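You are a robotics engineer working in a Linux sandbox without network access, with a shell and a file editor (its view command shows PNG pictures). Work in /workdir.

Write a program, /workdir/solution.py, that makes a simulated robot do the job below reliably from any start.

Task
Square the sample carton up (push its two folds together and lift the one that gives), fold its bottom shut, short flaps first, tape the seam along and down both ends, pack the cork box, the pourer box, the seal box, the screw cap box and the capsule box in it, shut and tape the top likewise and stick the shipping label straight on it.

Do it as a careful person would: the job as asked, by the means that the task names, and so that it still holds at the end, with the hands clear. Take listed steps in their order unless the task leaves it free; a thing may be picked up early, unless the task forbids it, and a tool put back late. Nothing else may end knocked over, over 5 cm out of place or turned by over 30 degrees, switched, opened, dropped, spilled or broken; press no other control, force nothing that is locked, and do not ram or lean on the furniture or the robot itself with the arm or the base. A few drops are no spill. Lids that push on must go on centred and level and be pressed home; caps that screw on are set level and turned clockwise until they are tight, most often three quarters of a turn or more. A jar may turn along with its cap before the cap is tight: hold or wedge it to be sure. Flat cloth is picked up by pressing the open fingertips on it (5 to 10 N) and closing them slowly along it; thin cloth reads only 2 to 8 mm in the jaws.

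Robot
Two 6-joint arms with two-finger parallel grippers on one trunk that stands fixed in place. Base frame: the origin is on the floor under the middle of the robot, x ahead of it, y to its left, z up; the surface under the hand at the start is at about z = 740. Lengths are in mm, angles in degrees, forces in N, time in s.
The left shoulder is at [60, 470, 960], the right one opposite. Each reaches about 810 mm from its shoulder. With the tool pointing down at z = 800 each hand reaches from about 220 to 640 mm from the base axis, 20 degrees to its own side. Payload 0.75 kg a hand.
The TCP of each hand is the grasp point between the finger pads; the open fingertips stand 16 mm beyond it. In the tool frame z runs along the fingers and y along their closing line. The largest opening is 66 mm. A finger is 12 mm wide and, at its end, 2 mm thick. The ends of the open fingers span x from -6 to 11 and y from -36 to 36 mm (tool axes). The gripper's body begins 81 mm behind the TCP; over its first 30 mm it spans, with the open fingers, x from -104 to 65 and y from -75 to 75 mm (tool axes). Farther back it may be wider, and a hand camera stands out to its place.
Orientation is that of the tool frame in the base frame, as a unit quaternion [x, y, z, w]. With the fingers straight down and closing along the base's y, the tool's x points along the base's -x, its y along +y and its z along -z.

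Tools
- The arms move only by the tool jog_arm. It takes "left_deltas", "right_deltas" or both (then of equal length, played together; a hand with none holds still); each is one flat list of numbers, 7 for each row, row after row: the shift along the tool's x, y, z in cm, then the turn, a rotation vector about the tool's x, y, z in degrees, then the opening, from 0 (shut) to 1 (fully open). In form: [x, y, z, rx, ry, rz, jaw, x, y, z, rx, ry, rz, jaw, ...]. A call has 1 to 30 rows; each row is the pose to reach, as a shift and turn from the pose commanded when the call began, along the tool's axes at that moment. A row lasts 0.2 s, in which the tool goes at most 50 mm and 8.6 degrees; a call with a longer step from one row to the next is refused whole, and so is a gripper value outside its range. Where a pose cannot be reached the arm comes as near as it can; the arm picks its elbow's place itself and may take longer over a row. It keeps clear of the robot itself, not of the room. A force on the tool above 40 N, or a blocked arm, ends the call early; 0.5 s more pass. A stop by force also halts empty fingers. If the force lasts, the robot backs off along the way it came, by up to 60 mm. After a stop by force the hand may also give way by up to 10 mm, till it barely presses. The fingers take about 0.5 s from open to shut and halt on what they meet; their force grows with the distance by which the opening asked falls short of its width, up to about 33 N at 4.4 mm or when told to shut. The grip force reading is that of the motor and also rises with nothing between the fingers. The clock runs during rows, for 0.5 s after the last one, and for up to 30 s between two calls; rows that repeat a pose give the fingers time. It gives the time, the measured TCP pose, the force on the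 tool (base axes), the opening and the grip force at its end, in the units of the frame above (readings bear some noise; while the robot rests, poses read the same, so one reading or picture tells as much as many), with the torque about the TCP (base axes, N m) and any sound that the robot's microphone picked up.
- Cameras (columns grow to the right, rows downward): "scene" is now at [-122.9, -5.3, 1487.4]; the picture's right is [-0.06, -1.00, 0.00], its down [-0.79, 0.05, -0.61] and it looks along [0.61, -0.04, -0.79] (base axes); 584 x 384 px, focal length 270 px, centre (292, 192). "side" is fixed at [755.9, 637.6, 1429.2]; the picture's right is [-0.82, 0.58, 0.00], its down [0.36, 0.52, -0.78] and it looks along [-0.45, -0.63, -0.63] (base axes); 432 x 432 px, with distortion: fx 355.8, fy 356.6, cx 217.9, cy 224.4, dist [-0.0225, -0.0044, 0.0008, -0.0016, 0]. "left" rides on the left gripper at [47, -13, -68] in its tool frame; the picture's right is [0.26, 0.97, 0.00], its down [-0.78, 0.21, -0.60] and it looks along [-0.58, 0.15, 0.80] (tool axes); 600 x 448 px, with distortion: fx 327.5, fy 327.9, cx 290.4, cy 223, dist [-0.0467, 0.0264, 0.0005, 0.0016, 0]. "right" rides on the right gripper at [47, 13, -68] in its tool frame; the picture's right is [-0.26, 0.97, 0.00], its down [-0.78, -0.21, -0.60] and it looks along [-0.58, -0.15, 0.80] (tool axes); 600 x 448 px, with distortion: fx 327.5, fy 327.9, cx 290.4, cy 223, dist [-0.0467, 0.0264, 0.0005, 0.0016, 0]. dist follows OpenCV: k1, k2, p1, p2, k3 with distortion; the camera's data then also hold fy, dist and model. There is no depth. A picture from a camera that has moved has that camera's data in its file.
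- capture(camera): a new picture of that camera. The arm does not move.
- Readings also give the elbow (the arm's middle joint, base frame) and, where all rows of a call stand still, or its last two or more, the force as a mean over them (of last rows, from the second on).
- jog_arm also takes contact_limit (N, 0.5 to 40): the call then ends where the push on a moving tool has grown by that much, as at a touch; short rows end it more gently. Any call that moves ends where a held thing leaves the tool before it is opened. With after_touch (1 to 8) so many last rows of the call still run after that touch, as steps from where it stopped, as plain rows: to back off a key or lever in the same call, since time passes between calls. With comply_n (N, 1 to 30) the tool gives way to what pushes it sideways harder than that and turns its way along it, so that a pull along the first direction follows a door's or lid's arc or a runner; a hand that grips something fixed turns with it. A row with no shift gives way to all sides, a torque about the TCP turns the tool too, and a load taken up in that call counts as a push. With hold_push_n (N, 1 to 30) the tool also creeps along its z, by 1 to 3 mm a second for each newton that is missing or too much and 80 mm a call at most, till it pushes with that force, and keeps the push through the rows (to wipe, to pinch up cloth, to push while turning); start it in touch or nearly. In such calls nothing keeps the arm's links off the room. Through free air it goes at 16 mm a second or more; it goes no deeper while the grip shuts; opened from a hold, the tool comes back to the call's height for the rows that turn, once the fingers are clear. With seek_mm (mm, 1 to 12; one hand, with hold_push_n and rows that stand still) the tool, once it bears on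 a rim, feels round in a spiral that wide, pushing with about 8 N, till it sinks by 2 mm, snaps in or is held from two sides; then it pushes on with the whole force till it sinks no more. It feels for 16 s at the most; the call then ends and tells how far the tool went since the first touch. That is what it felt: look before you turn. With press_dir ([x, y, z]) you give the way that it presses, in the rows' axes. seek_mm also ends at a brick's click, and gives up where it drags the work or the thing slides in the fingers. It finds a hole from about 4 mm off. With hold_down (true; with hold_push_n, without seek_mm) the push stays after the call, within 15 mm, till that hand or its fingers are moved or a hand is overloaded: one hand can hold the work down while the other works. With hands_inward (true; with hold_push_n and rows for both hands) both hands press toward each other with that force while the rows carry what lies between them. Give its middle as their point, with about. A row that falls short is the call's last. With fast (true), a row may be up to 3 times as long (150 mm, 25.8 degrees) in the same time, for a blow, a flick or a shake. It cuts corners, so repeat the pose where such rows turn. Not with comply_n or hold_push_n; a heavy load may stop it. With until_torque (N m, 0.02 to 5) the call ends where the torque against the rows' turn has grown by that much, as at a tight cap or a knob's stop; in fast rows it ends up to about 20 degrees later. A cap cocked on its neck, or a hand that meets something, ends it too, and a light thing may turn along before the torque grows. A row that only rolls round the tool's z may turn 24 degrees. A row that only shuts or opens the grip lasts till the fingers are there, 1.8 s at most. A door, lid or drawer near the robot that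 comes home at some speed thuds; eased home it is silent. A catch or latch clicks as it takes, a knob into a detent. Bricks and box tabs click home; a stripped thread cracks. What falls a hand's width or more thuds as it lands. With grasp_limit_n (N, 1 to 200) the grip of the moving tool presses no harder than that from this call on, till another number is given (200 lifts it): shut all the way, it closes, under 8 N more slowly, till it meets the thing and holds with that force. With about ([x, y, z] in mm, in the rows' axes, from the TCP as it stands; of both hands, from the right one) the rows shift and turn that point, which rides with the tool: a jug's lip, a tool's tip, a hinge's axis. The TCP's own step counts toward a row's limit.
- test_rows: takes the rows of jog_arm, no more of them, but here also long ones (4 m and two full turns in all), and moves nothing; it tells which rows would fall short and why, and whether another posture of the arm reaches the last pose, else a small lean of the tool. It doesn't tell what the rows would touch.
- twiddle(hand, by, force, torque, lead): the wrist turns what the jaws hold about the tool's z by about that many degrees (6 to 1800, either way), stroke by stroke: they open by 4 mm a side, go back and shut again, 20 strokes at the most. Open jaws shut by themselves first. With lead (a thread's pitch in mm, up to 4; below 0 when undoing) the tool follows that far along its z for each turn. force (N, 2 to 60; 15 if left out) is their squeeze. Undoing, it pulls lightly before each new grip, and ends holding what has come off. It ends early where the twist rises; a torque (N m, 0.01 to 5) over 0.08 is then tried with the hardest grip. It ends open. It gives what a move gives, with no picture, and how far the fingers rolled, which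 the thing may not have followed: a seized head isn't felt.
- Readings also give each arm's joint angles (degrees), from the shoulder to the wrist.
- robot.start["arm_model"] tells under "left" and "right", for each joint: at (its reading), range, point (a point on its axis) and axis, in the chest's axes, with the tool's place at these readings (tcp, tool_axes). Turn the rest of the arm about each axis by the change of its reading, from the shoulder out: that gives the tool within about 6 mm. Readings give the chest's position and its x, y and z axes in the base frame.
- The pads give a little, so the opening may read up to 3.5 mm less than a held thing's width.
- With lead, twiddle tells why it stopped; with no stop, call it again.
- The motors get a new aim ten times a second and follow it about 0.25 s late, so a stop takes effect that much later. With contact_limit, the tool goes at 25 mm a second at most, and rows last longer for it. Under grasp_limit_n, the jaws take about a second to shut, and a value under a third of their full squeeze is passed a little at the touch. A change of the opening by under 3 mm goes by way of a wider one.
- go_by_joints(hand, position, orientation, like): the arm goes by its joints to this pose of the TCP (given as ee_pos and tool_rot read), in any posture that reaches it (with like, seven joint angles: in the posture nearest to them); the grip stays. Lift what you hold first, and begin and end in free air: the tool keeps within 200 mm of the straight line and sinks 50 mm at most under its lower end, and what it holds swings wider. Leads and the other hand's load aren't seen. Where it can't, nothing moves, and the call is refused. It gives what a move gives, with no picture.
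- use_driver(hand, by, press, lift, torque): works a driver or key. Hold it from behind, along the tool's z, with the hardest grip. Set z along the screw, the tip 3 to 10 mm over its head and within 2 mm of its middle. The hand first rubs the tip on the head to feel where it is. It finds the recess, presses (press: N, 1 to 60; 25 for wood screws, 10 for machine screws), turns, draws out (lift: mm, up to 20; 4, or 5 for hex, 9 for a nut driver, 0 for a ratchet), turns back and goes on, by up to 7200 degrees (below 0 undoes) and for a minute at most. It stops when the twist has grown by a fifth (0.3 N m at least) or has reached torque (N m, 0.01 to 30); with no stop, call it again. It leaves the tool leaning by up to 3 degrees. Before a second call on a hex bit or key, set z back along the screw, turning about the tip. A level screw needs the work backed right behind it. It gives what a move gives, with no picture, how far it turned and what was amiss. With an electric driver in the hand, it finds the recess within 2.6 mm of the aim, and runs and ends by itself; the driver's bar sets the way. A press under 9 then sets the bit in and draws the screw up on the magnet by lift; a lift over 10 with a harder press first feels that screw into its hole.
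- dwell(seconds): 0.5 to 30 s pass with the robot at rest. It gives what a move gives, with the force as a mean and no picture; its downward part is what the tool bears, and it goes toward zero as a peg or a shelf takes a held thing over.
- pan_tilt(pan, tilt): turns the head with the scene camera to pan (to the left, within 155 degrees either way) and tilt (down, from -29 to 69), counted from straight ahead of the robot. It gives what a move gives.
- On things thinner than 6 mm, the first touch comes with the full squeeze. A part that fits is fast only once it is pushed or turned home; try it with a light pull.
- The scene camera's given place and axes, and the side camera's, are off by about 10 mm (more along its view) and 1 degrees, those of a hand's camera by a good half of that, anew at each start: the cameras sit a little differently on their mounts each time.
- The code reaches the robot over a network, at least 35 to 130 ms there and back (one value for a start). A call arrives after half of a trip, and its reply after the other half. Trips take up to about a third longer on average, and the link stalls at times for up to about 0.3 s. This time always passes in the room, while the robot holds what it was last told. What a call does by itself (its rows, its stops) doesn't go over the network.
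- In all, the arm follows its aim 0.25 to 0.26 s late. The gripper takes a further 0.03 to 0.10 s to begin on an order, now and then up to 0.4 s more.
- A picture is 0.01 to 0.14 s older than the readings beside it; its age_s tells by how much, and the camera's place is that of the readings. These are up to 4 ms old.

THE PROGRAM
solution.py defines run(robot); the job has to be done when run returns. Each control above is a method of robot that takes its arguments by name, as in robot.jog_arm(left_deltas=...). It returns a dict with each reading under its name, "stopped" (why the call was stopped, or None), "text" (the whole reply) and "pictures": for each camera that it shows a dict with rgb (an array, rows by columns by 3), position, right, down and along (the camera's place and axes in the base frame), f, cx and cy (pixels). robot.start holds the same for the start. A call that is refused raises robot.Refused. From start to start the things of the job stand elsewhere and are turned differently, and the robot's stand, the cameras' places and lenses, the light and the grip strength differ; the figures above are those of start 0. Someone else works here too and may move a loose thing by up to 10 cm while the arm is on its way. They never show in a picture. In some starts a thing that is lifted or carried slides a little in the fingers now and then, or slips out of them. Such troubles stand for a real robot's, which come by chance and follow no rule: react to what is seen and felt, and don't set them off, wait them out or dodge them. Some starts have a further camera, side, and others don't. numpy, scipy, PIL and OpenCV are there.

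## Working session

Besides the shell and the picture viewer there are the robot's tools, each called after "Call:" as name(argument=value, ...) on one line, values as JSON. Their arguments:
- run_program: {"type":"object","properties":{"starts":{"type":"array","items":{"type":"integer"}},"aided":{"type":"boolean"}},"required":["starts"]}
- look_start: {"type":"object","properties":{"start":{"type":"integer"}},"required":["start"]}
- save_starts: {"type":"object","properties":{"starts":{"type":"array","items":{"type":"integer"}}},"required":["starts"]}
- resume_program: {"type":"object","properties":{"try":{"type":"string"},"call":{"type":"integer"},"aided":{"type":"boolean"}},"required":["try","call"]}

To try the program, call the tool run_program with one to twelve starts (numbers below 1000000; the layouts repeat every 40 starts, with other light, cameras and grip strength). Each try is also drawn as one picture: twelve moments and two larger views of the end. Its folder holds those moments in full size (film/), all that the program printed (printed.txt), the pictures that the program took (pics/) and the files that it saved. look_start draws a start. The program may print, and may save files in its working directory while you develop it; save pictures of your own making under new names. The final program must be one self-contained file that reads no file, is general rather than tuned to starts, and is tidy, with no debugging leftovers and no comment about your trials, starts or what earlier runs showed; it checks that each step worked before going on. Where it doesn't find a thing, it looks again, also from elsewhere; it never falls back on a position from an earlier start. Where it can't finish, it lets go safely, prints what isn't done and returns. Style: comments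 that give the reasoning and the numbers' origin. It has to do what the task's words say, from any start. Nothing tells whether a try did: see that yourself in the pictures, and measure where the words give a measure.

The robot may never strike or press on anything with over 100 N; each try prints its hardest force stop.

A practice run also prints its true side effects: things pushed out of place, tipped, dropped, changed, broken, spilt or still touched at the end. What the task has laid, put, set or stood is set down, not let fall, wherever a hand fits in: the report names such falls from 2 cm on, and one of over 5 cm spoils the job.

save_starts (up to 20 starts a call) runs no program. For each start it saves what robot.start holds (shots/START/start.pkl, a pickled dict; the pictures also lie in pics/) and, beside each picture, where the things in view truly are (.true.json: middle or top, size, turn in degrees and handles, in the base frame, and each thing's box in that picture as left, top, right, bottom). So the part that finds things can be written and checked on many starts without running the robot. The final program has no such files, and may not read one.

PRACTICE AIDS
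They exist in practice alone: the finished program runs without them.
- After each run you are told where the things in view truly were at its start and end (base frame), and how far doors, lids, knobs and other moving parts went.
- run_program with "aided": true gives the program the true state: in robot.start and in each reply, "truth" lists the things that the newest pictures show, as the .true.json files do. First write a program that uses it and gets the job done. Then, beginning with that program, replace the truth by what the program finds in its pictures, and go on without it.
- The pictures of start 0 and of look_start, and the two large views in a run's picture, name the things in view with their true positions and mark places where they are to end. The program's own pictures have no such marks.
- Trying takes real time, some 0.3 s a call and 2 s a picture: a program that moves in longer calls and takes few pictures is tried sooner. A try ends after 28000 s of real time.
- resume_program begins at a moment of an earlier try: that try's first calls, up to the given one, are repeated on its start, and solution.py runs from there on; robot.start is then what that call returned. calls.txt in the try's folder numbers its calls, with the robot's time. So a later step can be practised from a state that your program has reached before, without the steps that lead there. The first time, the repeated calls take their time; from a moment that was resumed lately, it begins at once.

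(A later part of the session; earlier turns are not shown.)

```bash
cd /workdir && cat src/kin.py src/arms.py src/plan.py
```

```text
import numpy as np
from scipy.spatial.transform import Rotation as Rot

UP = np.array([0.0, 0.0, 1.0])
RATED_SHOULDER = {"left": np.array([60.0, 470.0, 960.0]), "right": np.array([60.0, -470.0, 960.0])}
SHOULDER = dict(RATED_SHOULDER)
UPPER, FORE, HAND = 305.85, 300.0, 199.7
BEND = np.radians(11.23)
LOW = np.radians([-175, -104, 2, -175, 4, -175])
HIGH = np.radians([175, 70, 178, 175, 126, 175])
MIRROR = {"left": np.array([-1, 1, 1, -1, 1, -1]), "right": np.ones(6)}

def unit(v):
    v = np.asarray(v, float)
    return v / np.linalg.norm(v)

def turn(axis, deg):
    return Rot.from_rotvec(unit(axis) * np.radians(deg)).as_matrix()

def rx(a):
    c, s = np.cos(a), np.sin(a); return np.array([[1, 0, 0], [0, c, -s], [0, s, c]])
def ry(a):
    c, s = np.cos(a), np.sin(a); return np.array([[c, 0, s], [0, 1, 0], [-s, 0, c]])
def rz(a):
    c, s = np.cos(a), np.sin(a); return np.array([[c, -s, 0], [s, c, 0], [0, 0, 1]])

def pose(p, R=np.eye(3)):
    T = np.eye(4); T[:3, :3] = R; T[:3, 3] = p
    return T

def tool(zdir, ydir=None, xdir=None):
    z = unit(zdir)
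    if ydir is None: ydir = np.cross(z, xdir)
    y = unit(np.asarray(ydir, float) - z * (np.asarray(ydir, float) @ z))
    return np.column_stack([np.cross(y, z), y, z])

LINK_TO_TOOL = np.array([[0, 0, 1.0], [0, 1.0, 0], [-1.0, 0, 0]])

def fk(hand, q, full=False):
    R1 = rz(q[0]); R2 = R1 @ ry(q[1])
    s = SHOULDER[hand]
    e = s + R2 @ np.array([np.sin(BEND), 0, np.cos(BEND)]) * UPPER
    R3 = R2 @ ry(q[2] - np.pi / 2)
    w = e + R3[:, 0] * FORE
    R4 = R3 @ rx(q[3]); R5 = R4 @ ry(q[4]); R6 = R5 @ rx(q[5])
    T = pose(w + R6[:, 0] * HAND, R6 @ LINK_TO_TOOL)
    if not full: return T
    return T, np.array([s, s, e, w, w, w]), np.array([UP, R1[:, 1], R2[:, 1], R3[:, 0], R4[:, 1], R5[:, 0]])

def jac(hand, q):
    T, P, A = fk(hand, q, True)
    return np.vstack([np.cross(A, T[:3, 3] - P).T, A.T])

def wrist(hand, T):
    return T[:3, 3] - HAND * T[:3, 2] - SHOULDER[hand]

def ik(hand, T):
    w = wrist(hand, T)
    q0 = np.arctan2(w[1], w[0]); r = np.hypot(w[0], w[1]); d = np.hypot(r, w[2])
    if not 100 < d < UPPER + FORE - 2: return None
    a = np.arccos((UPPER**2 + d * d - FORE**2) / (2 * UPPER * d))
    b = np.arccos((UPPER**2 + FORE**2 - d * d) / (2 * UPPER * FORE))
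    q1 = np.arctan2(r, w[2]) - a - BEND
    q2 = np.pi - b + BEND
    M = (rz(q0) @ ry(q1 + q2 - np.pi / 2)).T @ T[:3, :3] @ LINK_TO_TOOL.T
    return np.array([q0, q1, q2, np.arctan2(M[1, 0], -M[2, 0]), np.arccos(np.clip(M[0, 0], -1, 1)), np.arctan2(M[0, 1], M[0, 2])])

def margin(q):
    return np.degrees(min((q - LOW).min(), (HIGH - q).min()))

def q_of(hand, angles):
    return np.radians(np.delete(np.asarray(angles, float), 2)) * MIRROR[hand]

def angles_of(hand, q):
    return np.insert(np.degrees(q * MIRROR[hand]), 2, 0.0).tolist()

def gap(A, B):
    return np.linalg.norm(A[:3, 3] - B[:3, 3]), np.degrees(Rot.from_matrix(A[:3, :3].T @ B[:3, :3]).magnitude())

def blend(A, B, f):
    v = Rot.from_matrix(A[:3, :3].T @ B[:3, :3]).as_rotvec()
    return pose(A[:3, 3] + f * (B[:3, 3] - A[:3, 3]), A[:3, :3] @ Rot.from_rotvec(f * v).as_matrix())

def shifted(T, by):
    return pose(T[:3, 3] + by, T[:3, :3])

def backed(T, by):
    return shifted(T, -by * T[:3, 2])

def swung(T, point, axis, deg):
    return pose(point, turn(axis, deg)) @ pose(-np.asarray(point)) @ T

def apply(T, P):
    return np.asarray(P, float) @ T[:3, :3].T + T[:3, 3]

def inv(T):
    return pose(-T[:3, 3] @ T[:3, :3], T[:3, :3].T)

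def sind(a):
    return np.sin(np.radians(a))

def cosd(a):
    return np.cos(np.radians(a))

def wrap(a, period=360):
    return (a + period / 2) % period - period / 2

def heading(v):
    return np.degrees(np.arctan2(v[1], v[0]))

def yawed(deg):
    return rz(np.radians(deg))

def aimed(azimuth, pitch, roll=0):
    """Tool axes for fingers that point along this azimuth and so far below level; at roll 0 the jaws close level and the hand camera hangs below."""
    return yawed(azimuth) @ ry(np.radians(pitch)) @ rx(np.radians(roll)) @ LINK_TO_TOOL

def tip_at(point, R, x=2.5, y=0):
    return pose(np.asarray(point) - R @ [x, y, 16], R)
from kin import *
from collections import namedtuple
from itertools import product

HANDS = ("left", "right")
STIFF = np.array([90.0, 135.0, 120.0, 35.0, 55.0, 10.0])
RUB = np.radians([0.08, 0.23, 0.22, 0.12, 0.13, 0.12])

Row = namedtuple("Row", "goal way sent jaw push")
Stop = namedtuple("Stop", "pose push jaw", defaults=(None, None, None))
FREE = np.zeros(3)

class Stuck(Exception):
    pass

def sag(hand, q):
    T, P, A = fk(hand, q, True)
    lever = lambda v, j: np.cross(v, UP) @ A[j]
    up, fore, z = unit(P[2] - P[0]), unit(P[3] - P[2]), T[:3, 2]
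    return np.radians([0, 0.81 * lever(up, 1) + 0.72 * lever(fore, 1) + 0.14 * lever(z, 1),
                       0.33 * lever(fore, 2) + 0.15 * lever(z, 2), 0.5 * lever(z, 3), 0.2 * lever(z, 4), 0])

class Arms:
    def __init__(self, robot):
        self.robot, self.last, self.calls = robot, robot.start, 0
        self.offset = {h: np.zeros(6) for h in HANDS}
        self.goal = {h: self.joints(h) for h in HANDS}
        self.sent = {h: fk(h, self.goal[h]) for h in HANDS}
        self.way = {h: np.zeros(6) for h in HANDS}
        self.trim = {h: np.zeros(6) for h in HANDS}
        self.load = {h: None for h in HANDS}
        self.push = {h: np.zeros(3) for h in HANDS}
        self.point = {h: np.array([0, 0, 16.0]) for h in HANDS}
        self.jaw = {h: 1.0 for h in HANDS}

    def call(self, name, **kw):
        self.calls += 1
        reply = getattr(self.robot, name)(**kw)
        if "left_ee_pos" in reply:
            self.last = reply
        return reply

    def read_joints(self, h):
        q = q_of(h, self.last[h + "_joint angles"])
        err = np.r_[self.last[h + "_ee_pos"] + SHOULDER[h] - RATED_SHOULDER[h] - fk(h, q)[:3, 3], 0, 0, 0]
        J = jac(h, q) * np.array([1, 1, 1, 500, 500, 500])[:, None]
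        return q + np.linalg.solve(J.T @ J + 2e4 * np.eye(6), J.T @ err)

    def recalibrate(self, h, offset, shift):
        self.goal[h] = self.goal[h] + offset - self.offset[h]
        self.sent[h] = shifted(self.sent[h], RATED_SHOULDER[h] + shift - SHOULDER[h])
        self.offset[h], SHOULDER[h] = offset, RATED_SHOULDER[h] + shift

    def joints(self, h):
        return self.read_joints(h) + self.offset[h]

    def tcp(self, h):
        return fk(h, self.joints(h))

    def want(self, h):
        return fk(h, self.goal[h])

    def opening(self, h):
        return self.last[h + "_opening"]

    def command(self, h, q, way, push):
        R, J = fk(h, q)[:3, :3], jac(h, q)
        give = lambda force, point: J.T @ np.r_[force, np.cross(R @ point, force)] * 1e-3 / STIFF
        weight, at = self.load[h] or (0, np.zeros(3))
        borne = sag(h, q) + give(weight * UP, at)
        return fk(h, q - self.offset[h] + self.trim[h] + borne + give(push, self.point[h]) + way * (RUB + 0.42 * np.abs(borne)))

    def play(self, paths, jaws=None, hold=0, pushes=None, **opts):
        """paths: hand -> true joint angles, row by row; jaws and pushes: hand -> one value, or one for each row."""
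        jaws, pushes = jaws or {}, pushes or {}
        hands = [h for h in HANDS if h in paths or h in jaws or h in pushes]
        rows = {h: [] for h in hands}
        last = {h: Row(self.goal[h], self.way[h], self.sent[h], self.jaw[h], self.push[h]) for h in hands}
        lists = {h: (paths.get(h) or [self.goal[h]], np.atleast_1d(jaws.get(h, self.jaw[h])), np.atleast_2d(pushes.get(h, self.push[h]))) for h in hands}
        for i in range(max(len(values) for h in hands for values in lists[h]) + hold):
            new = {}
            for h in hands:
                q, jaw, push = (values[min(i, len(values) - 1)] for values in lists[h])
                way = np.clip(last[h].way + (q - last[h].goal) / np.radians(0.12), -1, 1)
                new[h] = Row(q, way, self.command(h, q, way, push), float(jaw), push)
            parts = max(int(np.ceil(max(d / 48, a / 8.3, 1e-6))) for d, a in (gap(last[h].sent, new[h].sent) for h in hands))
            for h, f in product(hands, np.arange(1, parts + 1) / parts):
                rows[h].append(new[h]._replace(goal=last[h].goal + f * (new[h].goal - last[h].goal), sent=blend(last[h].sent, new[h].sent, f)))
            last = new
        for a in range(0, len(rows[hands[0]]), 30):
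            deltas = {}
            for h in hands:
                steps = [(inv(self.sent[h]) @ row.sent, row.jaw) for row in rows[h][a:a + 30]]
                deltas[h + "_deltas"] = [float(x) for D, jaw in steps for x in (*D[:3, 3] / 10, *Rot.from_matrix(D[:3, :3]).as_rotvec(degrees=True), jaw)]
            reply = self.call("jog_arm", **deltas, **opts)
            for h in hands:
                self.goal[h], self.way[h], self.sent[h], self.jaw[h], self.push[h] = rows[h][a:a + 30][-1]
            self.report(reply)
            if reply["stopped"]:
                for h in hands:
                    self.way[h], self.push[h] = np.zeros(6), np.zeros(3)
                    self.resync(h)
                return reply["stopped"]

    def resync(self, h):
        self.goal[h], self.trim[h] = self.joints(h), np.zeros(6)
        self.sent[h] = self.command(h, self.goal[h], self.way[h], self.push[h])

    def report(self, reply):
        extra = [l for l in reply["text"].split("\n") if not l.startswith(("t:", "left_", "left joints", "right_", "right joints", "chest", "head", "stops so", "stopped in"))]
        if extra or reply["stopped"]:
            print("call", self.calls, reply["stopped"], extra)

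    def move(self, step=25.0, deg=7.0, hold=0, **ways):
        """Lead the hands in step through their stops (poses or Stops). A row covers `step` mm, `deg` degrees, 3 N or a quarter of the jaws' travel at most."""
        ways = {h: [w if isinstance(w, Stop) else Stop(w) for w in (way if isinstance(way, list) else [way])] for h, way in ways.items()}
        now = {h: Stop(self.want(h), self.push[h], self.jaw[h]) for h in ways}
        paths, pushes, jaws = ({h: [] for h in ways} for _ in range(3))
        for stops in zip(*ways.values()):
            to = {h: Stop(*(old if new is None else new for old, new in zip(now[h], stop))) for h, stop in zip(ways, stops)}
            rows = max(max(*np.divide(gap(now[h].pose, to[h].pose), (step, deg)), np.linalg.norm(to[h].push - now[h].push) / 3,
                           abs(to[h].jaw - now[h].jaw) * 4, 0.01) for h in ways)
            for h, f in product(ways, np.linspace(0, 1, int(np.ceil(rows - 1e-6)) + 1)[1:]):
                q = self.joints_for(h, blend(now[h].pose, to[h].pose, f))
                if np.abs(q - (paths[h] or [self.goal[h]])[-1]).max() > 0.9:
                    raise Stuck(f"the {h} wrist would have to flip")
                paths[h].append(q)
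                pushes[h].append(now[h].push + f * (to[h].push - now[h].push))
                jaws[h].append(now[h].jaw + f * (to[h].jaw - now[h].jaw))
            now = to
        return self.play(paths, jaws, hold, pushes)

    def joints_for(self, h, T):
        q = ik(h, T)
        if q is None or margin(q - self.offset[h]) < -1:
            raise Stuck(f"the {h} hand cannot reach {T[:3, 3].round()}")
        return q

    def grip(self, hold=3, opts={}, **jaws):
        return self.play({}, jaws, hold, **opts)

    def settle(self, *hands, tol=1.0):
        for _ in range(3 if tol > 0.7 else 6):
            off = [h for h in hands if gap(self.tcp(h), self.want(h))[0] > tol]
            if not off:
                return
            for h in off:
                self.trim[h] = self.trim[h] + 0.8 * (self.goal[h] - self.joints(h))
            self.play({h: [self.goal[h]] for h in off}, hold=1)
from arms import *
from body import *

REACH = 580.0
OTHER = {"left": "right", "right": "left"}
REST = {"left": np.radians([-10, -35, 105, 0, 75, 0]), "right": np.radians([10, -35, 105, 0, 75, 0])}

def best_of(options, rate, enough=12.0):
    """The first of the options (best liked first) with enough reserve, or else the one with the most; returns the reserve and the option."""
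    top, best = -99, None
    for option in options:
        value = rate(option, top)
        if value > top:
            top, best = value, option
        if top >= enough:
            break
    return top, best

def least(value, floor, checks):
    """The least of value and what the checks give; they are costly, so it stops once that is down to the floor."""
    for check in checks:
        if value > floor:
            value = min(value, check())
    return value

class Mover(Arms):
    def __init__(self, robot):
        super().__init__(robot)
        self.things = {}
        self.held = {h: np.zeros((0, 3)) for h in HANDS}

    def room(self, skip=(), **instead):
        things = {**self.things, **instead}
        return Blocks(FIXED + [b for name, blocks in things.items() if name not in skip for b in blocks])

    def shape(self, h, opening=None, spare=0):
        return np.vstack([hand_points(66 * self.jaw[h] if opening is None else opening, spare), self.held[h]])

    def ease(self, h, poses):
        """The least reserve, in degrees or half-millimetres, that the arm has in joint travel and reach along these poses."""
        worst, last = 99.0, None
        for T in poses:
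            q, d = ik(h, T), np.linalg.norm(wrist(h, T))
            if q is None or (last is not None and np.abs(q - last).max() > 1.6):
                return -50 - abs(d - 400) / 10
            worst, last = min(worst, margin(q - self.offset[h]), (REACH - d) / 1.5, (d - 215) / 2), q
        return worst

    def clearance(self, h, q, shape, room):
        return min(room.distance(apply(fk(h, q), shape)), room.distance(link_points(h, q)) - LINK_RADIUS)

    def apart(self, h, q, shape, q2=None):
        o = OTHER[h]
        q2 = self.goal[o] if q2 is None else q2
        mine, its = apply(fk(h, q), shape), apply(fk(o, q2), self.shape(o))
        a, b = link_points(h, q), link_points(o, q2)
        return min(cdist(mine, its).min() - 4, cdist(mine, b).min() - LINK_RADIUS, cdist(a, its).min() - LINK_RADIUS, cdist(a, b).min() - 2 * LINK_RADIUS)

    def rate(self, h, poses, shape, rooms, floor=-99, other=None):
        worst = self.ease(h, poses)
        for i, T in enumerate(poses):
            if worst < max(floor, -40):
                break
            q = ik(h, T)
            worst = min(worst, self.clearance(h, q, shape, rooms[i] if isinstance(rooms, list) else rooms) - 3)
            if other is not None:
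                worst = min(worst, self.apart(h, q, shape, other) - 8)
        return worst

    def choose(self, what, options, rate, enough=12.0):
        top, option = best_of(options, rate, enough)
        self.note(what, option, top)
        if top < -2:
            raise Stuck(f"there is no way to {what}")
        return option

    def note(self, what, best, top):
        print("  plan", what, best if np.size(np.array(best, object)) < 9 else "", round(top, 1))

    def route(self, h, goal, opening=None, skip=()):
        shape, room, start = self.shape(h, opening), self.room(skip), self.goal[h]
        free = lambda q: min(self.clearance(h, q, shape, room), self.apart(h, q, shape) - 5)
        ends = [(fk(h, q)[:3, 3], free(q) - 1.5) for q in (start, goal)]

        def leg(a, b):
            reach = np.abs(b - a) @ [600, 600, 450, 200, 250, 120]
            for q in np.linspace(a, b, int(reach / 22) + 3)[1:-1]:
                need = min([22] + [gap_ + 0.15 * np.linalg.norm(fk(h, q)[:3, 3] - p) for p, gap_ in ends])
                if free(q) < need or margin(q - self.offset[h]) < -1:
                    return False
            return True

        def ways_out(q):
            T = fk(h, q)
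            for up, back in ((0, 0), (50, 0), (30, 50), (110, 20), (80, 90), (190, 60)):
                via = ik(h, shifted(backed(T, back), up * UP))
                if via is not None and np.abs(via - q).max() < 1.2 and (up == 0 or leg(q, via)):
                    yield via
            for lift in (20, 40):
                via = q - np.radians([0, lift, 0, 0, 0, 0])
                if leg(q, via):
                    yield via

        if leg(start, goal):
            return [goal]
        outs, ins = list(ways_out(start)), list(ways_out(goal))
        for a, b in sorted(((a, b) for a in outs for b in ins), key=lambda ab: np.abs(np.diff([start, *ab, goal], axis=0)).max(1).sum()):
            if leg(a, b):
                return [a, b, goal]
        rng = np.random.default_rng(0)
        for k in range(60):
            a, b = outs[rng.integers(len(outs))], ins[rng.integers(len(ins))]
            via = np.r_[REST[h][:3], (a + b)[3:] / 2] + np.radians(rng.normal(0, 1, 6) * [35, 15, 20, 30, 20, 30]) * (k > 0)
            if free(via) > 22 and leg(a, via) and leg(via, b):
                return [a, via, b, goal]
        raise Stuck(f"the {h} arm finds no free way to {fk(h, goal)[:3, 3].round()}")

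    def go(self, h, target, jaw=None, pace=1.0, skip=()):
        goal = target if np.ndim(target) == 1 else ik(h, target)
        if goal is None or margin(goal - self.offset[h]) < -1:
            raise Stuck(f"the {h} hand cannot reach {np.round(target[:3, 3])}")
        if gap(self.tcp(h), self.want(h))[0] > 9:
            self.resync(h)
        self.trim[h] = np.zeros(6)
        path = [self.goal[h]]
        for q in self.route(h, goal, 66 * max(self.jaw[h], jaw or 0), skip):
            n = np.ceil(max(np.degrees(np.abs(q - path[-1])).max() / 7.5, gap(fk(h, q), fk(h, path[-1]))[0] / 42) / pace)
            path += list(np.linspace(path[-1], q, int(n) + 1)[1:])
        if len(path) > 1:
            path[-1:] = [0.75 * path[-1] + 0.25 * path[-2], path[-1]]
        stopped = self.play({h: path[1:] or path}, {} if jaw is None else {h: jaw})
        if stopped:
            raise Stuck(f"the {h} arm met something on its way: {stopped}")
```

```bash
cd /workdir && cat src/carry.py src/square.py
```

```text
from look import *

SIDE = {"left": -1, "right": 1}
CLASP = {"left": 1.0, "right": 0.25}
SQUEEZE = 7.0

def middle(C):
    """The frame in the middle of the four walls, square to the end walls."""
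    return C.T @ pose([0, 0, -LONG_WALL / 2], yawed(-C.skew))

def clasp(h, M, tilt, roll, out=0, high=0, skew=0):
    """Both open fingertips on the end wall on this hand's side."""
    wall = SIDE[h] * (LENGTH / 2 * yawed(skew)[:, 0] + [CARD / 2 + out + 6.5 * abs(sind(tilt)), 0, 0])
    return M @ tip_at(wall + high * UP, aimed(90 + 90 * SIDE[h], tilt, roll))

def poses_of(stops):
    return [stop.pose for stop in stops]

Carry = namedtuple("Carry", "frames skews tilts high result")

def shifting(C, x, y, yaw, skew=0):
    """Lift it a little and set it down there; on the way the end walls are led to this skew."""
    to = C.placed(x, y, yaw)
    a, b, share = middle(C), middle(to), np.linspace(0, 1, 9)
    return Carry([a] + [shifted(blend(a, b, f), 12 * UP) for f in share] + [b], np.r_[C.skew, C.skew + np.minimum(2 * share, 1) * (skew - C.skew), skew],
                 [(t, t, t) for t in (35, 42, 28, 50, 58, 15)], 0, to)

def overturning(C, to):
    """Turn it about its seam toward the robot and set it down as `to`."""
    frames = [middle(C)]
    for f in np.linspace(0, 1, 19):
        z = np.interp(f, [0, 0.15, 0.55, 1], [155, 180, 180, UPRIGHT - LONG_WALL / 2 + 25])
        x, y, yaw = np.add([C.x, C.y, C.yaw], f * np.subtract([to.x, to.y, to.yaw], [C.x, C.y, C.yaw]))
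        frames.append(pose([x, y, TABLE + z], yawed(yaw) @ rx(np.pi * f)))
    frames.append(shifted(frames[-1], -27 * UP))
    return Carry(frames, np.zeros(21), [(a, m, -b) for b in (38, 44, 30) for a in (25, 40, 10) for m in (0, -15, 15, -30, 30)], -12, to)

def carry_way(h, carry, roll, tilts):
    frames, n = carry.frames, len(carry.frames)
    t = np.interp(np.degrees(np.arccos(np.clip([M[2, 2] for M in frames], -1, 1))), [0, 90, 180], tilts)
    steps = [(0, 30, 0), (0, 0, 0)] + [(i, -1, SQUEEZE) for i in range(n)] + [(-1, 2, 0), (-1, 30, 0)]
    return [Stop(clasp(h, frames[i], t[i], roll, out, carry.high, carry.skews[i]), -SIDE[h] * force * frames[i][:3, 0]) for i, out, force in steps]

class Carrier(Looker):
    def lead(self, what, **kw):
        if self.move(**kw):
            raise Stuck(f"{what} does not give")

    def approach(self, plan, jaws, frame, look):
        """Go to the start of the ways that plan() gives and look again, since things get moved. Returns the ways, put right by what is seen."""
        for _ in range(5):
            ways, before = plan(), frame()
            for h in ways:
                first = ways[h][0]
                self.go(h, first.pose if isinstance(first, Stop) else first, jaw=jaws[h])
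            self.settle(*ways, tol=2)
            if look(self.glance(*ways)) < 12:
                D = frame() @ inv(before)
                return {h: [w._replace(pose=w.pose if w.pose is None else D @ w.pose) if isinstance(w, Stop) else D @ w for w in way] for h, way in ways.items()}
        raise Stuck("things keep moving away")

    def follow(self, name, h, views):
        off = self.spot(name, views)
        if off is None:
            self.seek(name, h)
        return np.inf if off is None else off

    def follow_carton(self, views):
        off = self.spot_carton(views)
        for h in HANDS:
            if off is None:
                views = views[1:] + [self.peek(h, self.carton.at(0, 0, 0), (330, 480))]
                off = self.spot_carton([self.view("scene")] + views)
        if off is None:
            raise Stuck("the carton is not standing as it should")
        return off

    def carry_options(self, h, C, carry, room):
        own = Blocks([(inv(carry.frames[0]) @ T, size) for T, size in C.blocks()])
        shape, stub = hand_points(66 * CLASP[h]), hand_points(66 * CLASP[h], 45)

        def rate(option, floor):
            gaps = [own.distance(apply(clasp(h, np.eye(4), t, option[0], 0, carry.high, C.skew), stub)) for t in option[1]]
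            return min(min(gaps) + 4, self.rate(h, poses_of(carry_way(h, carry, *option)), shape, room, floor))

        return [(roll, t) for t in carry.tilts for roll in (0, 180)], rate

    def carry(self, make):
        """Clasp the standing carton by its end walls and lead it as make(carton) says."""
        def plan():
            carry, room = make(self.carton), self.room(["carton"])
            return {h: carry_way(h, carry, *self.choose("carry the carton", *self.carry_options(h, self.carton, carry, room))) for h in HANDS}

        ways = self.approach(plan, CLASP, lambda: self.carton.T, self.follow_carton)
        for part, step in ((slice(0, 3), 10), (slice(3, -3), 18), (slice(-3, -2), 8), (slice(-2, None), 10)):
            self.lead("the carton", **{h: ways[h][part] for h in HANDS}, step=step, deg=6)
            self.watch("carrying")
        self.place(make(self.carton).result)
        self.follow_carton(self.glance(*HANDS))

    def watch(self, tag):
        pass
from pack import *

# (angle of the short walls, roll of the carton onto its lower inner fold)
OPENING = [(2, 0), (9, 0), (20, 0), (32, 0), (47, 0), (62, 0), (70, 5), (80, 11), (90, 17), (100, 23), (115, 32), (130, 42),
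           (115, 32), (100, 22), (86, 12), (72, 4), (62, 0)]
FOLD_STYLES = {"left": [(v, lean, over) for lean in (0, 12, -12, 24) for v in (-10, -35) for over in (0, 1)],
               "right": [(v, 0, over) for v in (-10, -35) for over in (0, 1)]}
SQUEEZE_AT = {"left": 122.0, "right": 138.0}
RAISE_STYLES = {h: [(tilt, roll, pitch, last) for pitch in pitches for tilt in (25, 10, 38, 0) for last in (30, 18, 42) for roll in (180, 0)]
                for h, pitches in (("left", (0,)), ("right", (0, 15, 30)))}

def folds(angle, roll):
    R = ry(np.radians(roll))
    return {"left": [120, 0, HINGE] + R @ [-240, 0, 0], "right": [120, 0, HINGE] + R @ [170 * cosd(angle), 0, 170 * sind(angle)]}

def at_fold(F, h, style, angle=2, roll=0, out=0, up=0):
    """The shut fingers' leading edge at this hand's fold, the hand leaning away from the carton."""
    v, lean, over = style
    if h == "left":
        R = rx(np.radians(lean)) @ ry(-np.radians(max(21, angle - roll - 32))) @ aimed(0, 90, 180 * over)
        edge = dict(x=9 if R[0, 0] > 0 else -1.5)
    else:
        R = ry(np.radians(30)) @ aimed(90, 90, 180 * over)
        edge = dict(x=4, y=-2 * np.sign(R[0, 1]))
    return F @ tip_at(folds(angle, roll)[h] + [SIDE[h] * out, v, up], R, **edge)

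def fold_way(F, h, style):
    return [at_fold(F, h, style, out=12, up=45), at_fold(F, h, style, out=10)] + [at_fold(F, h, style, *step) for step in OPENING]

def lying_middle(F):
    return F @ pose([0, 0, HINGE + 85], rx(np.pi / 2))

def squeezing(F, h, tilt, roll, pitch, angle, out):
    """The clasp on the lying carton, whose short walls stand at this angle; the left hand's lower tip and the right hand's tips follow their walls."""
    r = SQUEEZE_AT[h] - 33 * (h == "left")
    T = clasp(h, lying_middle(F), tilt, roll, out)
    T = swung(T, T[:3, 3] + 16 * T[:3, 2], F[:3, 1], -SIDE[h] * pitch)
    return shifted(T, F[:3, :3] @ [r * cosd(angle), 0, r * (sind(angle) - 1) + SQUEEZE_AT[h] - 85])

def rising(F, C):
    """The middle of the carton on its way from lying at F to standing as C."""
    a, b, yaw = lying_middle(F), middle(C), heading(F[:3, 0])
    frames = [a]
    for f, z in zip(np.linspace(0, 1, 11), (150, 168, 174, 176, 176, 176, 174, 170, 166, 160, 152)):
        g = np.clip(1.4 * f - 0.4, 0, 1)
        frames.append(pose([*(a[:2, 3] + g * (b[:2, 3] - a[:2, 3])), TABLE + z], yawed(yaw + g * (C.yaw - yaw)) @ rx(np.pi / 2 * (1 - f))))
    return frames + [b]

def raise_way(F, C, h, style, angle=55):
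    tilt, roll, pitch, last = style
    steps = [(angle - 8, 24, 0), (angle - 3, 8, 0)] + list(zip(np.linspace(angle, 90, 5), (0, 0, 0, 0, -1), (0.5, 1.5, 2.5, 4, SQUEEZE)))
    way, frames = [Stop(squeezing(F, h, tilt, roll, pitch, a, out), -SIDE[h] * force * F[:3, 0]) for a, out, force in steps], rising(F, C)
    for M, t in zip(frames[1:], np.linspace(tilt, last, len(frames) - 1)):
        way.append(Stop(M @ inv(frames[0]) @ squeezing(F, h, t, roll, pitch, 90, -1), -SIDE[h] * SQUEEZE * M[:3, 0]))
    return way + [Stop(shifted(way[-1].pose, out * SIDE[h] * C.u), FREE) for out in (3, 31)]

def drag_way(h, start, end, style):
    """The shut fingertips pressed on top of the flat carton while it goes from one place to the other."""
    v, azimuth, pitch, roll = style
    point = [-95, v, 8.5] if h == "left" else [190, v, 13.5]
    places = [apply(on_table(x), point) for x in np.linspace(start, end, 5)]
    way = [tip_at(p, aimed(heading(p - SHOULDER[h]) + azimuth, pitch, roll)) for p in places]
    return [shifted(way[0], 45 * UP), *way, shifted(way[-1], 45 * UP)]

DRAG_STYLES = [(v, azimuth, pitch, roll) for pitch in (65, 50, 80, 40) for v in (0, -35) for azimuth in (0, -25, 25) for roll in (180, 0)]

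class Squarer(Packer):
    def best_fold(self, F, h, room):
        return best_of(FOLD_STYLES[h], lambda style, floor: self.rate(h, fold_way(F, h, style), hand_points(0, 20), room, floor))

    def best_raise(self, F, h, room, angle=52):
        return best_of(RAISE_STYLES[h], lambda style, floor: self.rate(h, poses_of(raise_way(F, self.folding, h, style, angle)), hand_points(66 * CLASP[h]), room, floor))

    def rate_flat(self, x, floor):
        """The reserve for squaring the carton at this place, and for getting it there."""
        F, now, room = on_table(x), self.where["flat carton"], self.room(["flat carton", *BOXES])
        fixtures = Blocks([block for name in ("gun", "label", "leaflet") for block in self.things[name]])
        apart = [fixtures.distance(skin(bulk("flat carton", y), 30)) for y in np.linspace(now, x, 5)]
        value = min(apart[-1] - 12, self.inside_table(apply(F, corners((-120, 290), (-50, 50), (0,)))) - 10, 99 if min(apart) > min(apart[0] - 2, 8) else -50)
        tube = skin([(pose([0, 0, 0]), [LENGTH, WIDTH + 4, LONG_WALL + 2 * FLAP])], 40)
        checks = [lambda: min(fixtures.distance(apply(M, tube)) for M in rising(F, self.folding)) - 10]
        checks += [lambda h=h, best=best: best(F, h, room)[0] for best in (self.best_fold, self.best_raise) for h in ("right", "left")]
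        return least(value, floor, checks)

    def flat_place(self):
        """The place nearest to where it lies at which the carton can be squared, and the reserve there."""
        now = self.where["flat carton"]
        places = [np.array(x, float) for x in product(range(340, 470, 20), range(-220, -40, 20), range(-100, -69, 10))]
        value, x = best_of([now] + sorted(places, key=lambda x: travel(x, now) + 3 * abs(x[2] - now[2])), self.rate_flat, 10)
        self.note("square the carton", x, value)
        if value < -2:
            raise Stuck("there is no way to square the carton")
        return x, value

    def follow_flat(self, views):
        return self.follow("flat carton", "right", views)

    def flat_frame(self):
        return on_table(self.where["flat carton"])

    def drag(self, end):
        def plan():
            way, room = lambda h, style: drag_way(h, self.where["flat carton"], end, style), self.room(["flat carton"])
            return {h: way(h, self.choose("drag the carton", DRAG_STYLES, lambda o, floor: self.rate(h, way(h, o), hand_points(0, 20), room, floor))) for h in HANDS}

        ways = self.approach(plan, dict(left=0.0, right=0.0), self.flat_frame, self.follow_flat)
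        moves = {h: ways[h][-2][:3, 3] - ways[h][1][:3, 3] for h in HANDS}
        pull = {h: 2.2 * move / max(np.linalg.norm(move), 10) for h, move in moves.items()}
        self.lead("the flat carton", **{h: [ways[h][1], Stop(push=-4 * UP), Stop(push=-4 * UP + pull[h]), *ways[h][2:-1], Stop(push=-4 * UP), Stop(push=FREE), ways[h][-1]]
                                        for h in HANDS}, step=10, deg=4)
        self.put("flat carton", end)
        self.follow_flat(self.glance(*HANDS))

    def tips(self, style):
        """Where the two leading edges are, by the readings."""
        return {h: (self.tcp(h) @ inv(at_fold(np.eye(4), h, style[h])) @ [*folds(2, 0)[h] + [0, style[h][0], 0], 1])[:3] for h in HANDS}

    def crack_open(self, height):
        """Push the folds together and lift the right one; returns the frame of the carton as it then lies between the fingers, or None if it stays flat."""
        style = {}

        def plan():
            for h in HANDS:
                style[h] = self.best_fold(self.flat_frame(), h, self.room(["flat carton"]))[1]
            return {h: fold_way(self.flat_frame(), h, style[h])[:1] for h in HANDS}

        self.approach(plan, dict(left=0.0, right=0.0), self.flat_frame, self.follow_flat)
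        F = self.flat_frame()
        way = lambda h, *step, **kw: at_fold(F, h, style[h], *step, **kw)
        # With the trailing edge on the table, the leading one is 3.8 mm (left) or 2 mm (right) above it: that tells the true heights.
        self.lead("the way to the folds", **{h: way(h, out=12, up=6 - 7.5 * (h == "right")) for h in HANDS}, step=12)
        self.move(**{h: Stop(way(h, out=12, up=-2.5 - 7.5 * (h == "right")), -2 * UP) for h in HANDS}, step=2.5, hold=1)
        error = {h: min(tip[2] - TABLE - (3.8 if h == "left" else 2.0), 3) for h, tip in self.tips(style).items()}
        up = {"left": error["left"] + 0.3, "right": error["right"] + height - 9.6}
        self.lead("the table", **{h: Stop(way(h, out=11, up=up[h]), FREE) for h in HANDS}, step=6)
        self.lead("the folds", **{h: way(h, out=4, up=up[h]) for h in HANDS}, step=4)
        self.settle(*HANDS, tol=0.45)
        self.note("heights", (error, {h: apply(inv(F), tip).round(1) for h, tip in self.tips(style).items()}))
        squeeze = lambda h, force, angle: Stop(way(h, angle, up=up[h]), -SIDE[h] * force * F[:3, 0])
        span = lambda: np.linalg.norm(np.subtract(*self.tips(style).values()))
        tell = lambda what: self.note(what, {h: apply(inv(F), tip).round(1) for h, tip in self.tips(style).items()}, span())
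        for force in (3, 8, 14, 20):
            self.lead("the folds", **{h: squeeze(h, force, 2) for h in HANDS}, step=3)
            tell(f"force {force}")
            flat = span()
            if flat < 401:
                break
        else:
            self.watch("squeezed")
            self.lead("the folds", **{h: [squeeze(h, 20, 9), squeeze(h, 14, 20)] for h in HANDS}, step=5)
            tell("lifted")
            self.watch("lifted")
            if 3.5 < flat - span() < 20:
                return F, style, up
            self.lead("the folds", **{h: squeeze(h, 10, 2) for h in HANDS}, step=10)
        self.lead("the folds", **{h: [squeeze(h, 0, 2), way(h, out=12), way(h, out=12, up=45)] for h in HANDS}, step=10)

    def open_up(self):
        """Open the tube and bend its folds on to 130 degrees, so that they stay about half open by themselves."""
        for height in (11, 11, 10.4, 11.6, 11, 9.8, 12.2, 11):
            opened = self.crack_open(height)
            if opened:
                break
        else:
            raise Stuck("the flat carton does not open")
        F, style, up = opened
        stops = {h: [] for h in HANDS}
        for h, (angle, roll) in product(HANDS, OPENING[3:]):
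            ends = folds(angle, roll)
            force = np.interp(angle, [32, 62], [7, 3]) * SIDE[h] * F[:3, :3] @ unit(ends["left"] - ends["right"])
            stops[h].append(Stop(at_fold(F, h, style[h], angle, roll, out=3, up=up[h]), force))
        for part in (slice(0, 3), slice(3, 6), slice(6, 9), slice(9, 13), slice(13, None)):
            self.lead("the carton", **{h: stops[h][part] for h in HANDS}, step=12, deg=4)
            self.watch("rolling")
        self.lead("the carton", **{h: [Stop(shifted(self.want(h), 18 * SIDE[h] * F[:3, 0]), FREE), shifted(self.want(h), F[:3, :3] @ [45 * SIDE[h], 0, 45])] for h in HANDS}, step=12)
        self.gape = 55.0
        self.follow_lying(self.glance(*HANDS))

    def follow_lying(self, views):
        old = self.where["flat carton"]
        fit = self.fit_carton(views, lambda x: lying_blocks(x[0]), [[*old, self.gape + off] for off in (0, -10, 10, -20)], [12])
        if fit.support < 0.5:
            raise Stuck("the carton is not lying as it should")
        self.where["flat carton"], self.gape = fit.x[:3], fit.x[3]
        self.things["flat carton"] = [(self.flat_frame() @ T, size) for T, size in lying_blocks(self.gape)]
        return travel(old, fit.x)

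    def stand_up(self):
        """Squeeze the tube square between both hands and turn it bottom up."""
        def plan():
            F, room = self.flat_frame(), self.room(["flat carton"])
            return {h: raise_way(F, self.folding, h, self.best_raise(F, h, room, self.gape)[1], self.gape) for h in HANDS}

        ways = self.approach(plan, CLASP, self.flat_frame, self.follow_lying)
        for part, step in ((slice(0, 7), 8), (slice(7, 12), 16), (slice(12, -3), 16), (slice(-3, -2), 8), (slice(-2, None), 10)):
            self.lead("the carton", **{h: ways[h][part] for h in HANDS}, step=step, deg=5)
            self.watch("raising")
        self.take("flat carton")
        self.place(self.folding)
        self.follow_carton(self.glance(*HANDS))
```

```bash
cd /workdir && cat src/job.py src/handle.py src/label.py dev/dbg4.py tools/lg.sh
```

```text
from label import *

def near(x, y, yaw, xs, ys, yaws):
    """Places around this one, the nearest first."""
    steps = sorted(product(xs, ys, yaws), key=lambda d: np.hypot(d[0], d[1]) + 3 * abs(d[2]))
    return [np.add([x, y, yaw], d) for d in steps]

def low_points(poses, opening):
    P = np.vstack([apply(T, hand_points(opening)) for T in poses])
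    return P[P[:, 2] < TABLE + 55]

def swept(C, carry, step, margin=0):
    shell = apply(inv(middle(C)), skin([(T, np.add(size, 2 * margin)) for T, size in C.blocks()], step))
    return np.vstack([apply(M, shell) for M in carry.frames])

class Job(Labeller):
    def fixtures(self):
        return Blocks([block for name in ("gun", "label", "leaflet") for block in self.things[name]])

    def rate_taping(self, x, floor):
        C, room = Carton(*x, BOTTOM_UP), self.room(["flat carton", "carton", "gun", *BOXES])
        value = min(self.fixtures().distance(skin(C.blocks(), 40)) - 15, self.inside_table(C.at(-LENGTH / 2, 0, 0)) + 15)
        gun, upright = np.vstack([hand_points(22), apply(inv(GUN_HUNG), skin(GUN, 40))]), Carton(*x, UPRIGHT)
        ways = [[gun_over(D, *stop[:3]) @ GUN_HUNG for stage in tape_way(45, -58) for stop in stage.stops] for D in (C, upright)]
        checks = [lambda way=way: self.rate("right", way, gun, room, floor) + 6 for way in ways] + [lambda: self.best_press(C, room)[0]]
        return least(value, floor, checks + [lambda h=h: self.best_flap_style(upright, h, 1, room)[0] for h in HANDS])

    def rate_carries(self, carries, value, floor):
        room = self.room(["flat carton", "carton", *BOXES])
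        checks = [lambda c=c: self.fixtures().distance(swept(*c, 40)) - 10 for c in carries]
        return least(value, floor, checks + [lambda c=c, h=h: best_of(*self.carry_options(h, *c, room))[0] for c in carries for h in HANDS])

    def to_taping(self, C):
        return shifting(C, self.taping.x, self.taping.y, self.taping.yaw)

    def rate_folding(self, x, floor):
        C, room = Carton(*x, BOTTOM_UP, SPRUNG), self.room(["flat carton", "carton", *BOXES])
        value = least(self.inside_table(C.at(0, -WIDTH / 2, 0)), floor, [lambda h=h: self.best_flap_style(C, h, -1, room)[0] for h in HANDS])
        return self.rate_carries([(C, self.to_taping(C))], value, floor)

    def packing_carries(self, x):
        taped, packing = self.folding.folded(90, 90, 90, 90), Carton(*x, UPRIGHT)
        return [(taped, overturning(taped, packing)), (packing, self.to_taping(packing))]

    def rate_packing(self, x, floor):
        return self.rate_carries(self.packing_carries(x), self.inside_table(Carton(*x, UPRIGHT).at(0, -40, 0)), floor)

    def lay_out(self):
        """Choose where the carton is taped, folded and packed, and gather the points near the table that it and the left hand will pass."""
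        self.taping = Carton(*self.choose("tape the carton", near(370, -190, -47, range(-15, 76, 15), range(-20, 81, 20), range(-10, 11, 5)), self.rate_taping, 10), BOTTOM_UP)
        self.folding = Carton(*self.choose("fold the carton", near(360, -130, -90, range(-30, 61, 15), range(-30, 31, 15), (-5, 0, 5)), self.rate_folding, 10), BOTTOM_UP)
        x = self.choose("pack the carton", near(345, -45, -75, range(-30, 46, 15), range(-30, 31, 15), (-8, 0, 8)), self.rate_packing, 8)
        self.packing, room, points = Carton(*x, UPRIGHT), self.room(["flat carton", *BOXES]), []
        for C, carry in [(self.folding, self.to_taping(self.folding)), *self.packing_carries(x)]:
            P, style = swept(C, carry, 25, 15), best_of(*self.carry_options("left", C, carry, room))[1]
            points += [P[P[:, 2] < TABLE + 50], low_points(poses_of(carry_way("left", carry, *style)), 66)]
        self.later = np.vstack(points)

    def make_room(self):
        x, reserve = self.flat_place()
        for _ in range(4):
            now, room = self.where["flat carton"], self.room(["flat carton", *BOXES])
            if travel(now, x) < 4 or self.rate_flat(now, -99) > max(reserve - 5, 0):
                x = now
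            F, footprints = on_table(x), [skin(bulk("flat carton", y), 25) for y in np.linspace(now, x, 5)]
            ways = [(fold_way(F, "left", self.best_fold(F, "left", room)[1]), 0), (poses_of(raise_way(F, self.folding, "left", self.best_raise(F, "left", room)[1])), 66)]
            self.keep_out = np.vstack([self.later, *footprints, *(low_points(*way) for way in ways)])
            self.clear()
            if x is now:
                return
            self.drag(x)

    def close_bottom(self):
        self.keep_out = self.later
        self.fold_flaps()
        self.unhand(*SPRUNG)

    def shift(self):
        self.carry(self.to_taping)

    def seal(self):
        self.follow_carton([self.peek("right", self.carton.at(60, 0, -30), (260, 400)), self.view("scene")])
        self.take_gun()
        self.tape()
        self.put_gun_back()
        self.unhand(90, 90, 90, 90)

    def turn_over(self):
        self.clear()
        self.carry(lambda C: shifting(C, self.folding.x, self.folding.y, self.folding.yaw))
        self.carry(lambda C: overturning(C, self.packing))

    def fill(self):
        self.park("right")
        for name in BOXES:
            self.pack(name)

    def label(self):
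        self.stick_label(self.take_label())
        self.park()
from flaps import *

def grip_on_gun(slant, at=-194):
    return pose([at, -35, 3], tool([cosd(slant), 0, sind(slant)], ydir=[0, 1, 0]))

GUN_TAKEN, GUN_HUNG, GUN_WEIGHT = grip_on_gun(52), grip_on_gun(36.5), 3.0

def gun_over(C, u, z, lean, v=0):
    """The gun with its roller at (u, v, z) of the carton, on its way toward -u; lean 0 is nose down, above 0 the handle trails."""
    a, b = -cosd(lean) * UP - sind(lean) * C.u, sind(lean) * UP - cosd(lean) * C.u
    return pose(C.at(u, v, z), np.column_stack([a, b, np.cross(a, b)]))

Stage = namedtuple("Stage", "name free stops")
IN_AIR, ON_WALL, ON_TOP = np.ones(3), np.array([0, 1, 1]), np.array([1, 1, 0])

def tape_way(first, second):
    """The roller's way in stages. Each stop is (u, z, lean, rock, push along u, push upward); first and second are the leans on the two end walls."""
    top = lambda u, lean: Stage("top", ON_TOP, [(u, 14, lean, -3.5, -2.5, -8)])
    return [Stage("near", IN_AIR, [(152, -55, first, 0, 0, 0)]),
            Stage("wall", ON_WALL, [(137, -55, first, 0, 0, 0), (136, -55, first, -4.5, -8, 0), (136, -40, first, -5, -8, 2)]),
            Stage("wall", ON_WALL, [(136, -12, first, -5, -8, 2)]),
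            Stage("over", IN_AIR, [(136, 2, first, -4.5, -6, 2), (132, 16, first - 8, -3, -3, 2), (122, 24, 24, -3, -2.5, 1), (108, 24, 8, -3, -2.5, 0)]),
            Stage("top", ON_TOP, [(107, 14, 4, -3, -2.5, 0), (100, 14, 0, -3.5, -2.5, -8), (80, 14, 0, -3.5, -2.5, -8)]),
            top(40, 0), top(-15, 0), top(-65, -10), top(-112, -20),
            Stage("round", IN_AIR, [(-116, 14, -20, -3, -2.5, 0), (-122, 22, -35, -2, -2, 0), (-140, 14, -50, -2, -1.5, -1), (-146, -10, second, -2, 0, -2)]),
            Stage("wall", ON_WALL, [(-136, -12, second, -1, 0, -2), (-136, -16, second, 1, 8, -2), (-136, -35, second, 1, 8, -2)]),
            Stage("wall", ON_WALL, [(-136, -62, second, 1, 8, -2)]),
            Stage("cut", IN_AIR, [(-137, -62, second, 0, 0, 0), (-146, -62, -38, 0, 0, 0), (-200, -60, -33, 0, 0, 0), (-230, -30, -28, 0, 0, 0)])]

def steadying(C, u, azimuth, pitch, roll):
    return tip_at(C.at(u, 62, CARD / 2), aimed(C.yaw + azimuth, pitch, roll))

class Taper(Folder):
    def take_gun(self):
        h, frame = "right", lambda: gun_frame(self.where["gun"])
        way = self.approach(lambda: {h: [shifted(frame() @ GUN_TAKEN, z * UP) for z in (60, 0, 110)]}, {h: 0.8}, frame, lambda views: self.follow("gun", h, views))[h]
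        self.lead("the way to the gun", right=way[:2], step=12)
        self.grip(right=0.0, hold=4)
        self.gun_home = self.where["gun"]
        self.take("gun")
        self.hang_gun(GUN_HUNG)
        self.lead("the gun", right=way[2], step=12)

    def put_gun_back(self):
        h, T = "right", gun_frame(self.gun_home) @ GUN_TAKEN
        self.go(h, shifted(T, 100 * UP), pace=0.8)
        self.lead("the table", right=shifted(T, 45 * UP), step=14)
        self.load[h] = (GUN_WEIGHT / 2, self.load[h][1])
        self.lead("the table", right=shifted(T, UP), step=8, hold=1)
        self.held[h], self.load[h], self.point[h] = np.zeros((0, 3)), None, np.array([0, 0, 16.0])
        self.grip(right=0.7)
        self.lead("the gun", right=shifted(T, 60 * UP), step=15)
        self.put("gun", self.gun_home)
        self.follow("gun", h, self.glance(h))

    def hang_gun(self, g):
        self.gun, self.held["right"] = g, apply(inv(g), skin(GUN, 30))
        self.load["right"], self.point["right"] = (GUN_WEIGHT, apply(inv(g), [-110, -50, 0])), inv(g)[:3, 3]

    def roll(self, stage):
        C = self.carton
        holds = [swung(self.gun, self.gun[:3, 3], UP, -rock) for *_, rock, _, _ in stage.stops]
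        stops = [Stop(shifted(gun_over(C, u, z, lean), C.T[:3, :3] @ self.bias) @ g, along * C.u + up * UP) for (u, z, lean, _, along, up), g in zip(stage.stops, holds)]
        self.lead("the tape", right=stops, step=8, deg=5)
        u, z = stage.stops[-1][:2]
        lag = ([u, 0, z] - apply(inv(C.T), (self.tcp("right") @ inv(holds[-1]))[:3, 3]))
        self.hold = holds[-1]
        self.watch(f"{stage.name} {u} {z} lag {lag.round()} bias {self.bias.round()}")
        lag = lag * stage.free
        if np.linalg.norm(lag) > 28:
            raise Stuck("the tape gun's roller is caught")
        self.bias = self.bias + 0.8 * lag

    def steady(self):
        C, h = self.carton, "left"
        self.lead("the flap", left=[Stop(push=FREE), Stop(shifted(self.want(h), 25 * UP), jaw=0.0)], step=14)
        way = lambda o: [shifted(steadying(C, *o), z * UP) for z in (25, 3)]
        options = sorted(((-70, az, pitch, roll) for az in (-60, -50, -70) for pitch in (35, 45) for roll in (0, 180)),
                         key=lambda o: gap(way(o)[0], self.want(h))[1] > 120)
        above, on = way(self.choose("steady the carton", options, lambda o, floor: self.ease(h, way(o))))
        self.go(h, above)
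        self.lead("the flap", left=[on, Stop(push=-10 * UP)], step=12)

    def tape(self):
        way = tape_way(45, -58)
        self.go("right", gun_over(self.carton, 165, -45, 45) @ self.gun, pace=0.8)
        self.bias = np.zeros(3)
        for i, stage in enumerate(way):
            if i == 7:
                self.steady()
            self.roll(stage)
from handle import *

LABEL_V = 43.0
PINCH = 13.0

def pinch(frame, x, z, pitch, skew, roll):
    """Jaws above and below the label's near edge. They tip about its short axis only, so it bends but doesn't twist."""
    return frame @ pose([x, 0, z], ry(np.radians(pitch))) @ tip_at([0, 0, 0], aimed(skew, 0, roll))

class Labeller(Taper):
    def label_ways(self, L, skew, roll, pitch):
        edge, spot = PINCH - LABEL[0] / 2, self.carton.T @ pose([0, LABEL_V, 0])
        at = pinch(L, edge, 0, pitch, skew, roll)
        take = [shifted(at, -35 * L[:3, 0]), at] + [pinch(L, edge - z / 3, z, pitch, skew, roll) for z in (30, 110)]
        lay = [pinch(spot, u, z, p, skew, roll) for u, z, p in ((-30, 85, 16), (-30, 52, 16), (-36, 38, 19), (-41, 22, 25), (-43, 11, 29), (-75, 11, 29), (-95, 50, 29))]
        return take, lay

    def take_label(self):
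        h, frame, style = "left", lambda: on_table(self.where["label"], 75), {}

        def plan():
            room, shape = self.room(), hand_points(23, 20)
            options = [(skew, roll, pitch) for skew in (0, -15, -30, 15, -45, -55) for pitch in (16, 22, 28) for roll in (90, -90)]
            style[h] = self.choose("take the label", options, lambda o, floor: min(self.rate(h, way, shape, room, floor) for way in self.label_ways(frame(), *o)), 7)
            return {h: self.label_ways(frame(), *style[h])[0]}

        take = self.approach(plan, {h: 0.35}, frame, lambda views: self.follow("label", h, views))[h]
        self.lead("the way to the label", left=take[:2], step=10)
        self.settle(h)
        self.grip(left=0.0)
        self.lead("the label", left=take[2:], step=10)
        return self.label_ways(frame(), *style[h])[1]

    def stick_label(self, lay):
        C = self.carton
        self.go("left", lay[0])
        self.settle("left")
        self.lead("the label", left=lay[1:5], step=6)
        self.watch("laid")
        tip = lambda u, z, azimuth, pitch, roll: tip_at(C.at(u, LABEL_V, z), aimed(C.yaw + azimuth, pitch, roll))
        options = [(azimuth, pitch, roll) for azimuth in (160, 135, 110) for pitch in (55, 45) for roll in (0, 180)]
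        style = self.choose("press the label", options, lambda o, floor: min(self.ease("right", [tip(-47, 0, *o)]), self.rate(
            "right", [tip(40, 25, *o)], hand_points(33), self.room(), floor, self.goal["left"])))
        press = lambda u: [Stop(tip(u, 12, *style), FREE), tip(u, 5, *style), Stop(push=-6 * UP)]
        self.go("right", tip(42, 35, *style), jaw=0.5)
        self.settle("right", tol=1.5)
        self.lead("the label", right=press(42), step=8)
        self.lead("the label", left=[Stop(jaw=0.15), *lay[5:]], step=8)
        self.go("left", REST["left"])
        for u in (26, 9, -9, -28, -47):
            self.lead("the label", right=[Stop(push=FREE), shifted(self.want("right"), 8 * UP)] + press(u), step=12)
        self.lead("the label", right=[Stop(push=FREE), shifted(self.want("right"), 50 * UP)], step=15)
"""stage runner with checkpoints and truth logging"""
import sys; sys.path[:0]=['/workdir/src','/workdir/dev']
import os; os.environ['OMP_NUM_THREADS']=os.environ['OPENBLAS_NUM_THREADS']='1'
from dbg3 import *
from job import *
import traceback
cv2.setNumThreads(1)
STAGES=['survey','lay_out','make_room','open_up','stand_up','close_bottom','shift','press_shut','seal','turn_over','fill','shift','fold_flaps','seal','label']
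def truth_line(truth):
    try:
        C,F,th=true_carton(truth)
        return f"c{F[:3,3].round().astype(int).tolist()} yaw {C.yaw:.1f} tilt {np.degrees(np.arccos(min(1,abs(F[2,1])))):.1f} th {th:.1f} {np.round(C.flaps).astype(int).tolist()}"
    except Exception as e: return 'no truth'
class L(Logged,Job):
    watching=()
    def watch(s,tag):
        line=' '.join(f"{h[0]}F{force_at(s,h).round().astype(int).tolist()}".replace(' ','') for h in HANDS)
        if s.stage_name in s.watching or 'all' in s.watching:
            s.view('scene'); line+=' '+truth_line(s.truth)
        log(s.calls,'  watch',tag,line)
    def fit_carton(s,views,*a):
        f=Job.fit_carton(s,views,*a)
        if s.truth: log(s.calls,'   true',truth_line(s.truth))
        return f
def stages(robot,first=0,last=99,ck=None,cls=L,watching=(),todo=None):
    A=load(cls,robot,ck) if ck else cls(robot)
    A.watching=watching
    for i,name in enumerate(STAGES):
        if not first<=i<=last: continue
        A.stage_name=name; log(A.calls,'=====',i,name,'t',A.last['t'],'cpu',round(time.process_time()))
        try: getattr(A,name)()
        except Exception as e:
            log(traceback.format_exc()); print('FAILED',name,repr(e)); break
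        save(A,f's{i}')
    return A
#!/bin/bash
# lg.sh RUN [from-stage-name] [exclude-regex]
for d in /workdir/runs/$1*; do echo "## $(basename $d)"; sed -n "/===== .*${2:-}/,\$p" $d/log.txt | grep -v "^  File\|^    [a-zA-Z^~]\|^Traceback\|^$" | grep -v "${3:-spot }" | sed 's/array//g; s/  */ /g; s/\[ /[/g' | cut -c1-${W:-170}; done
```

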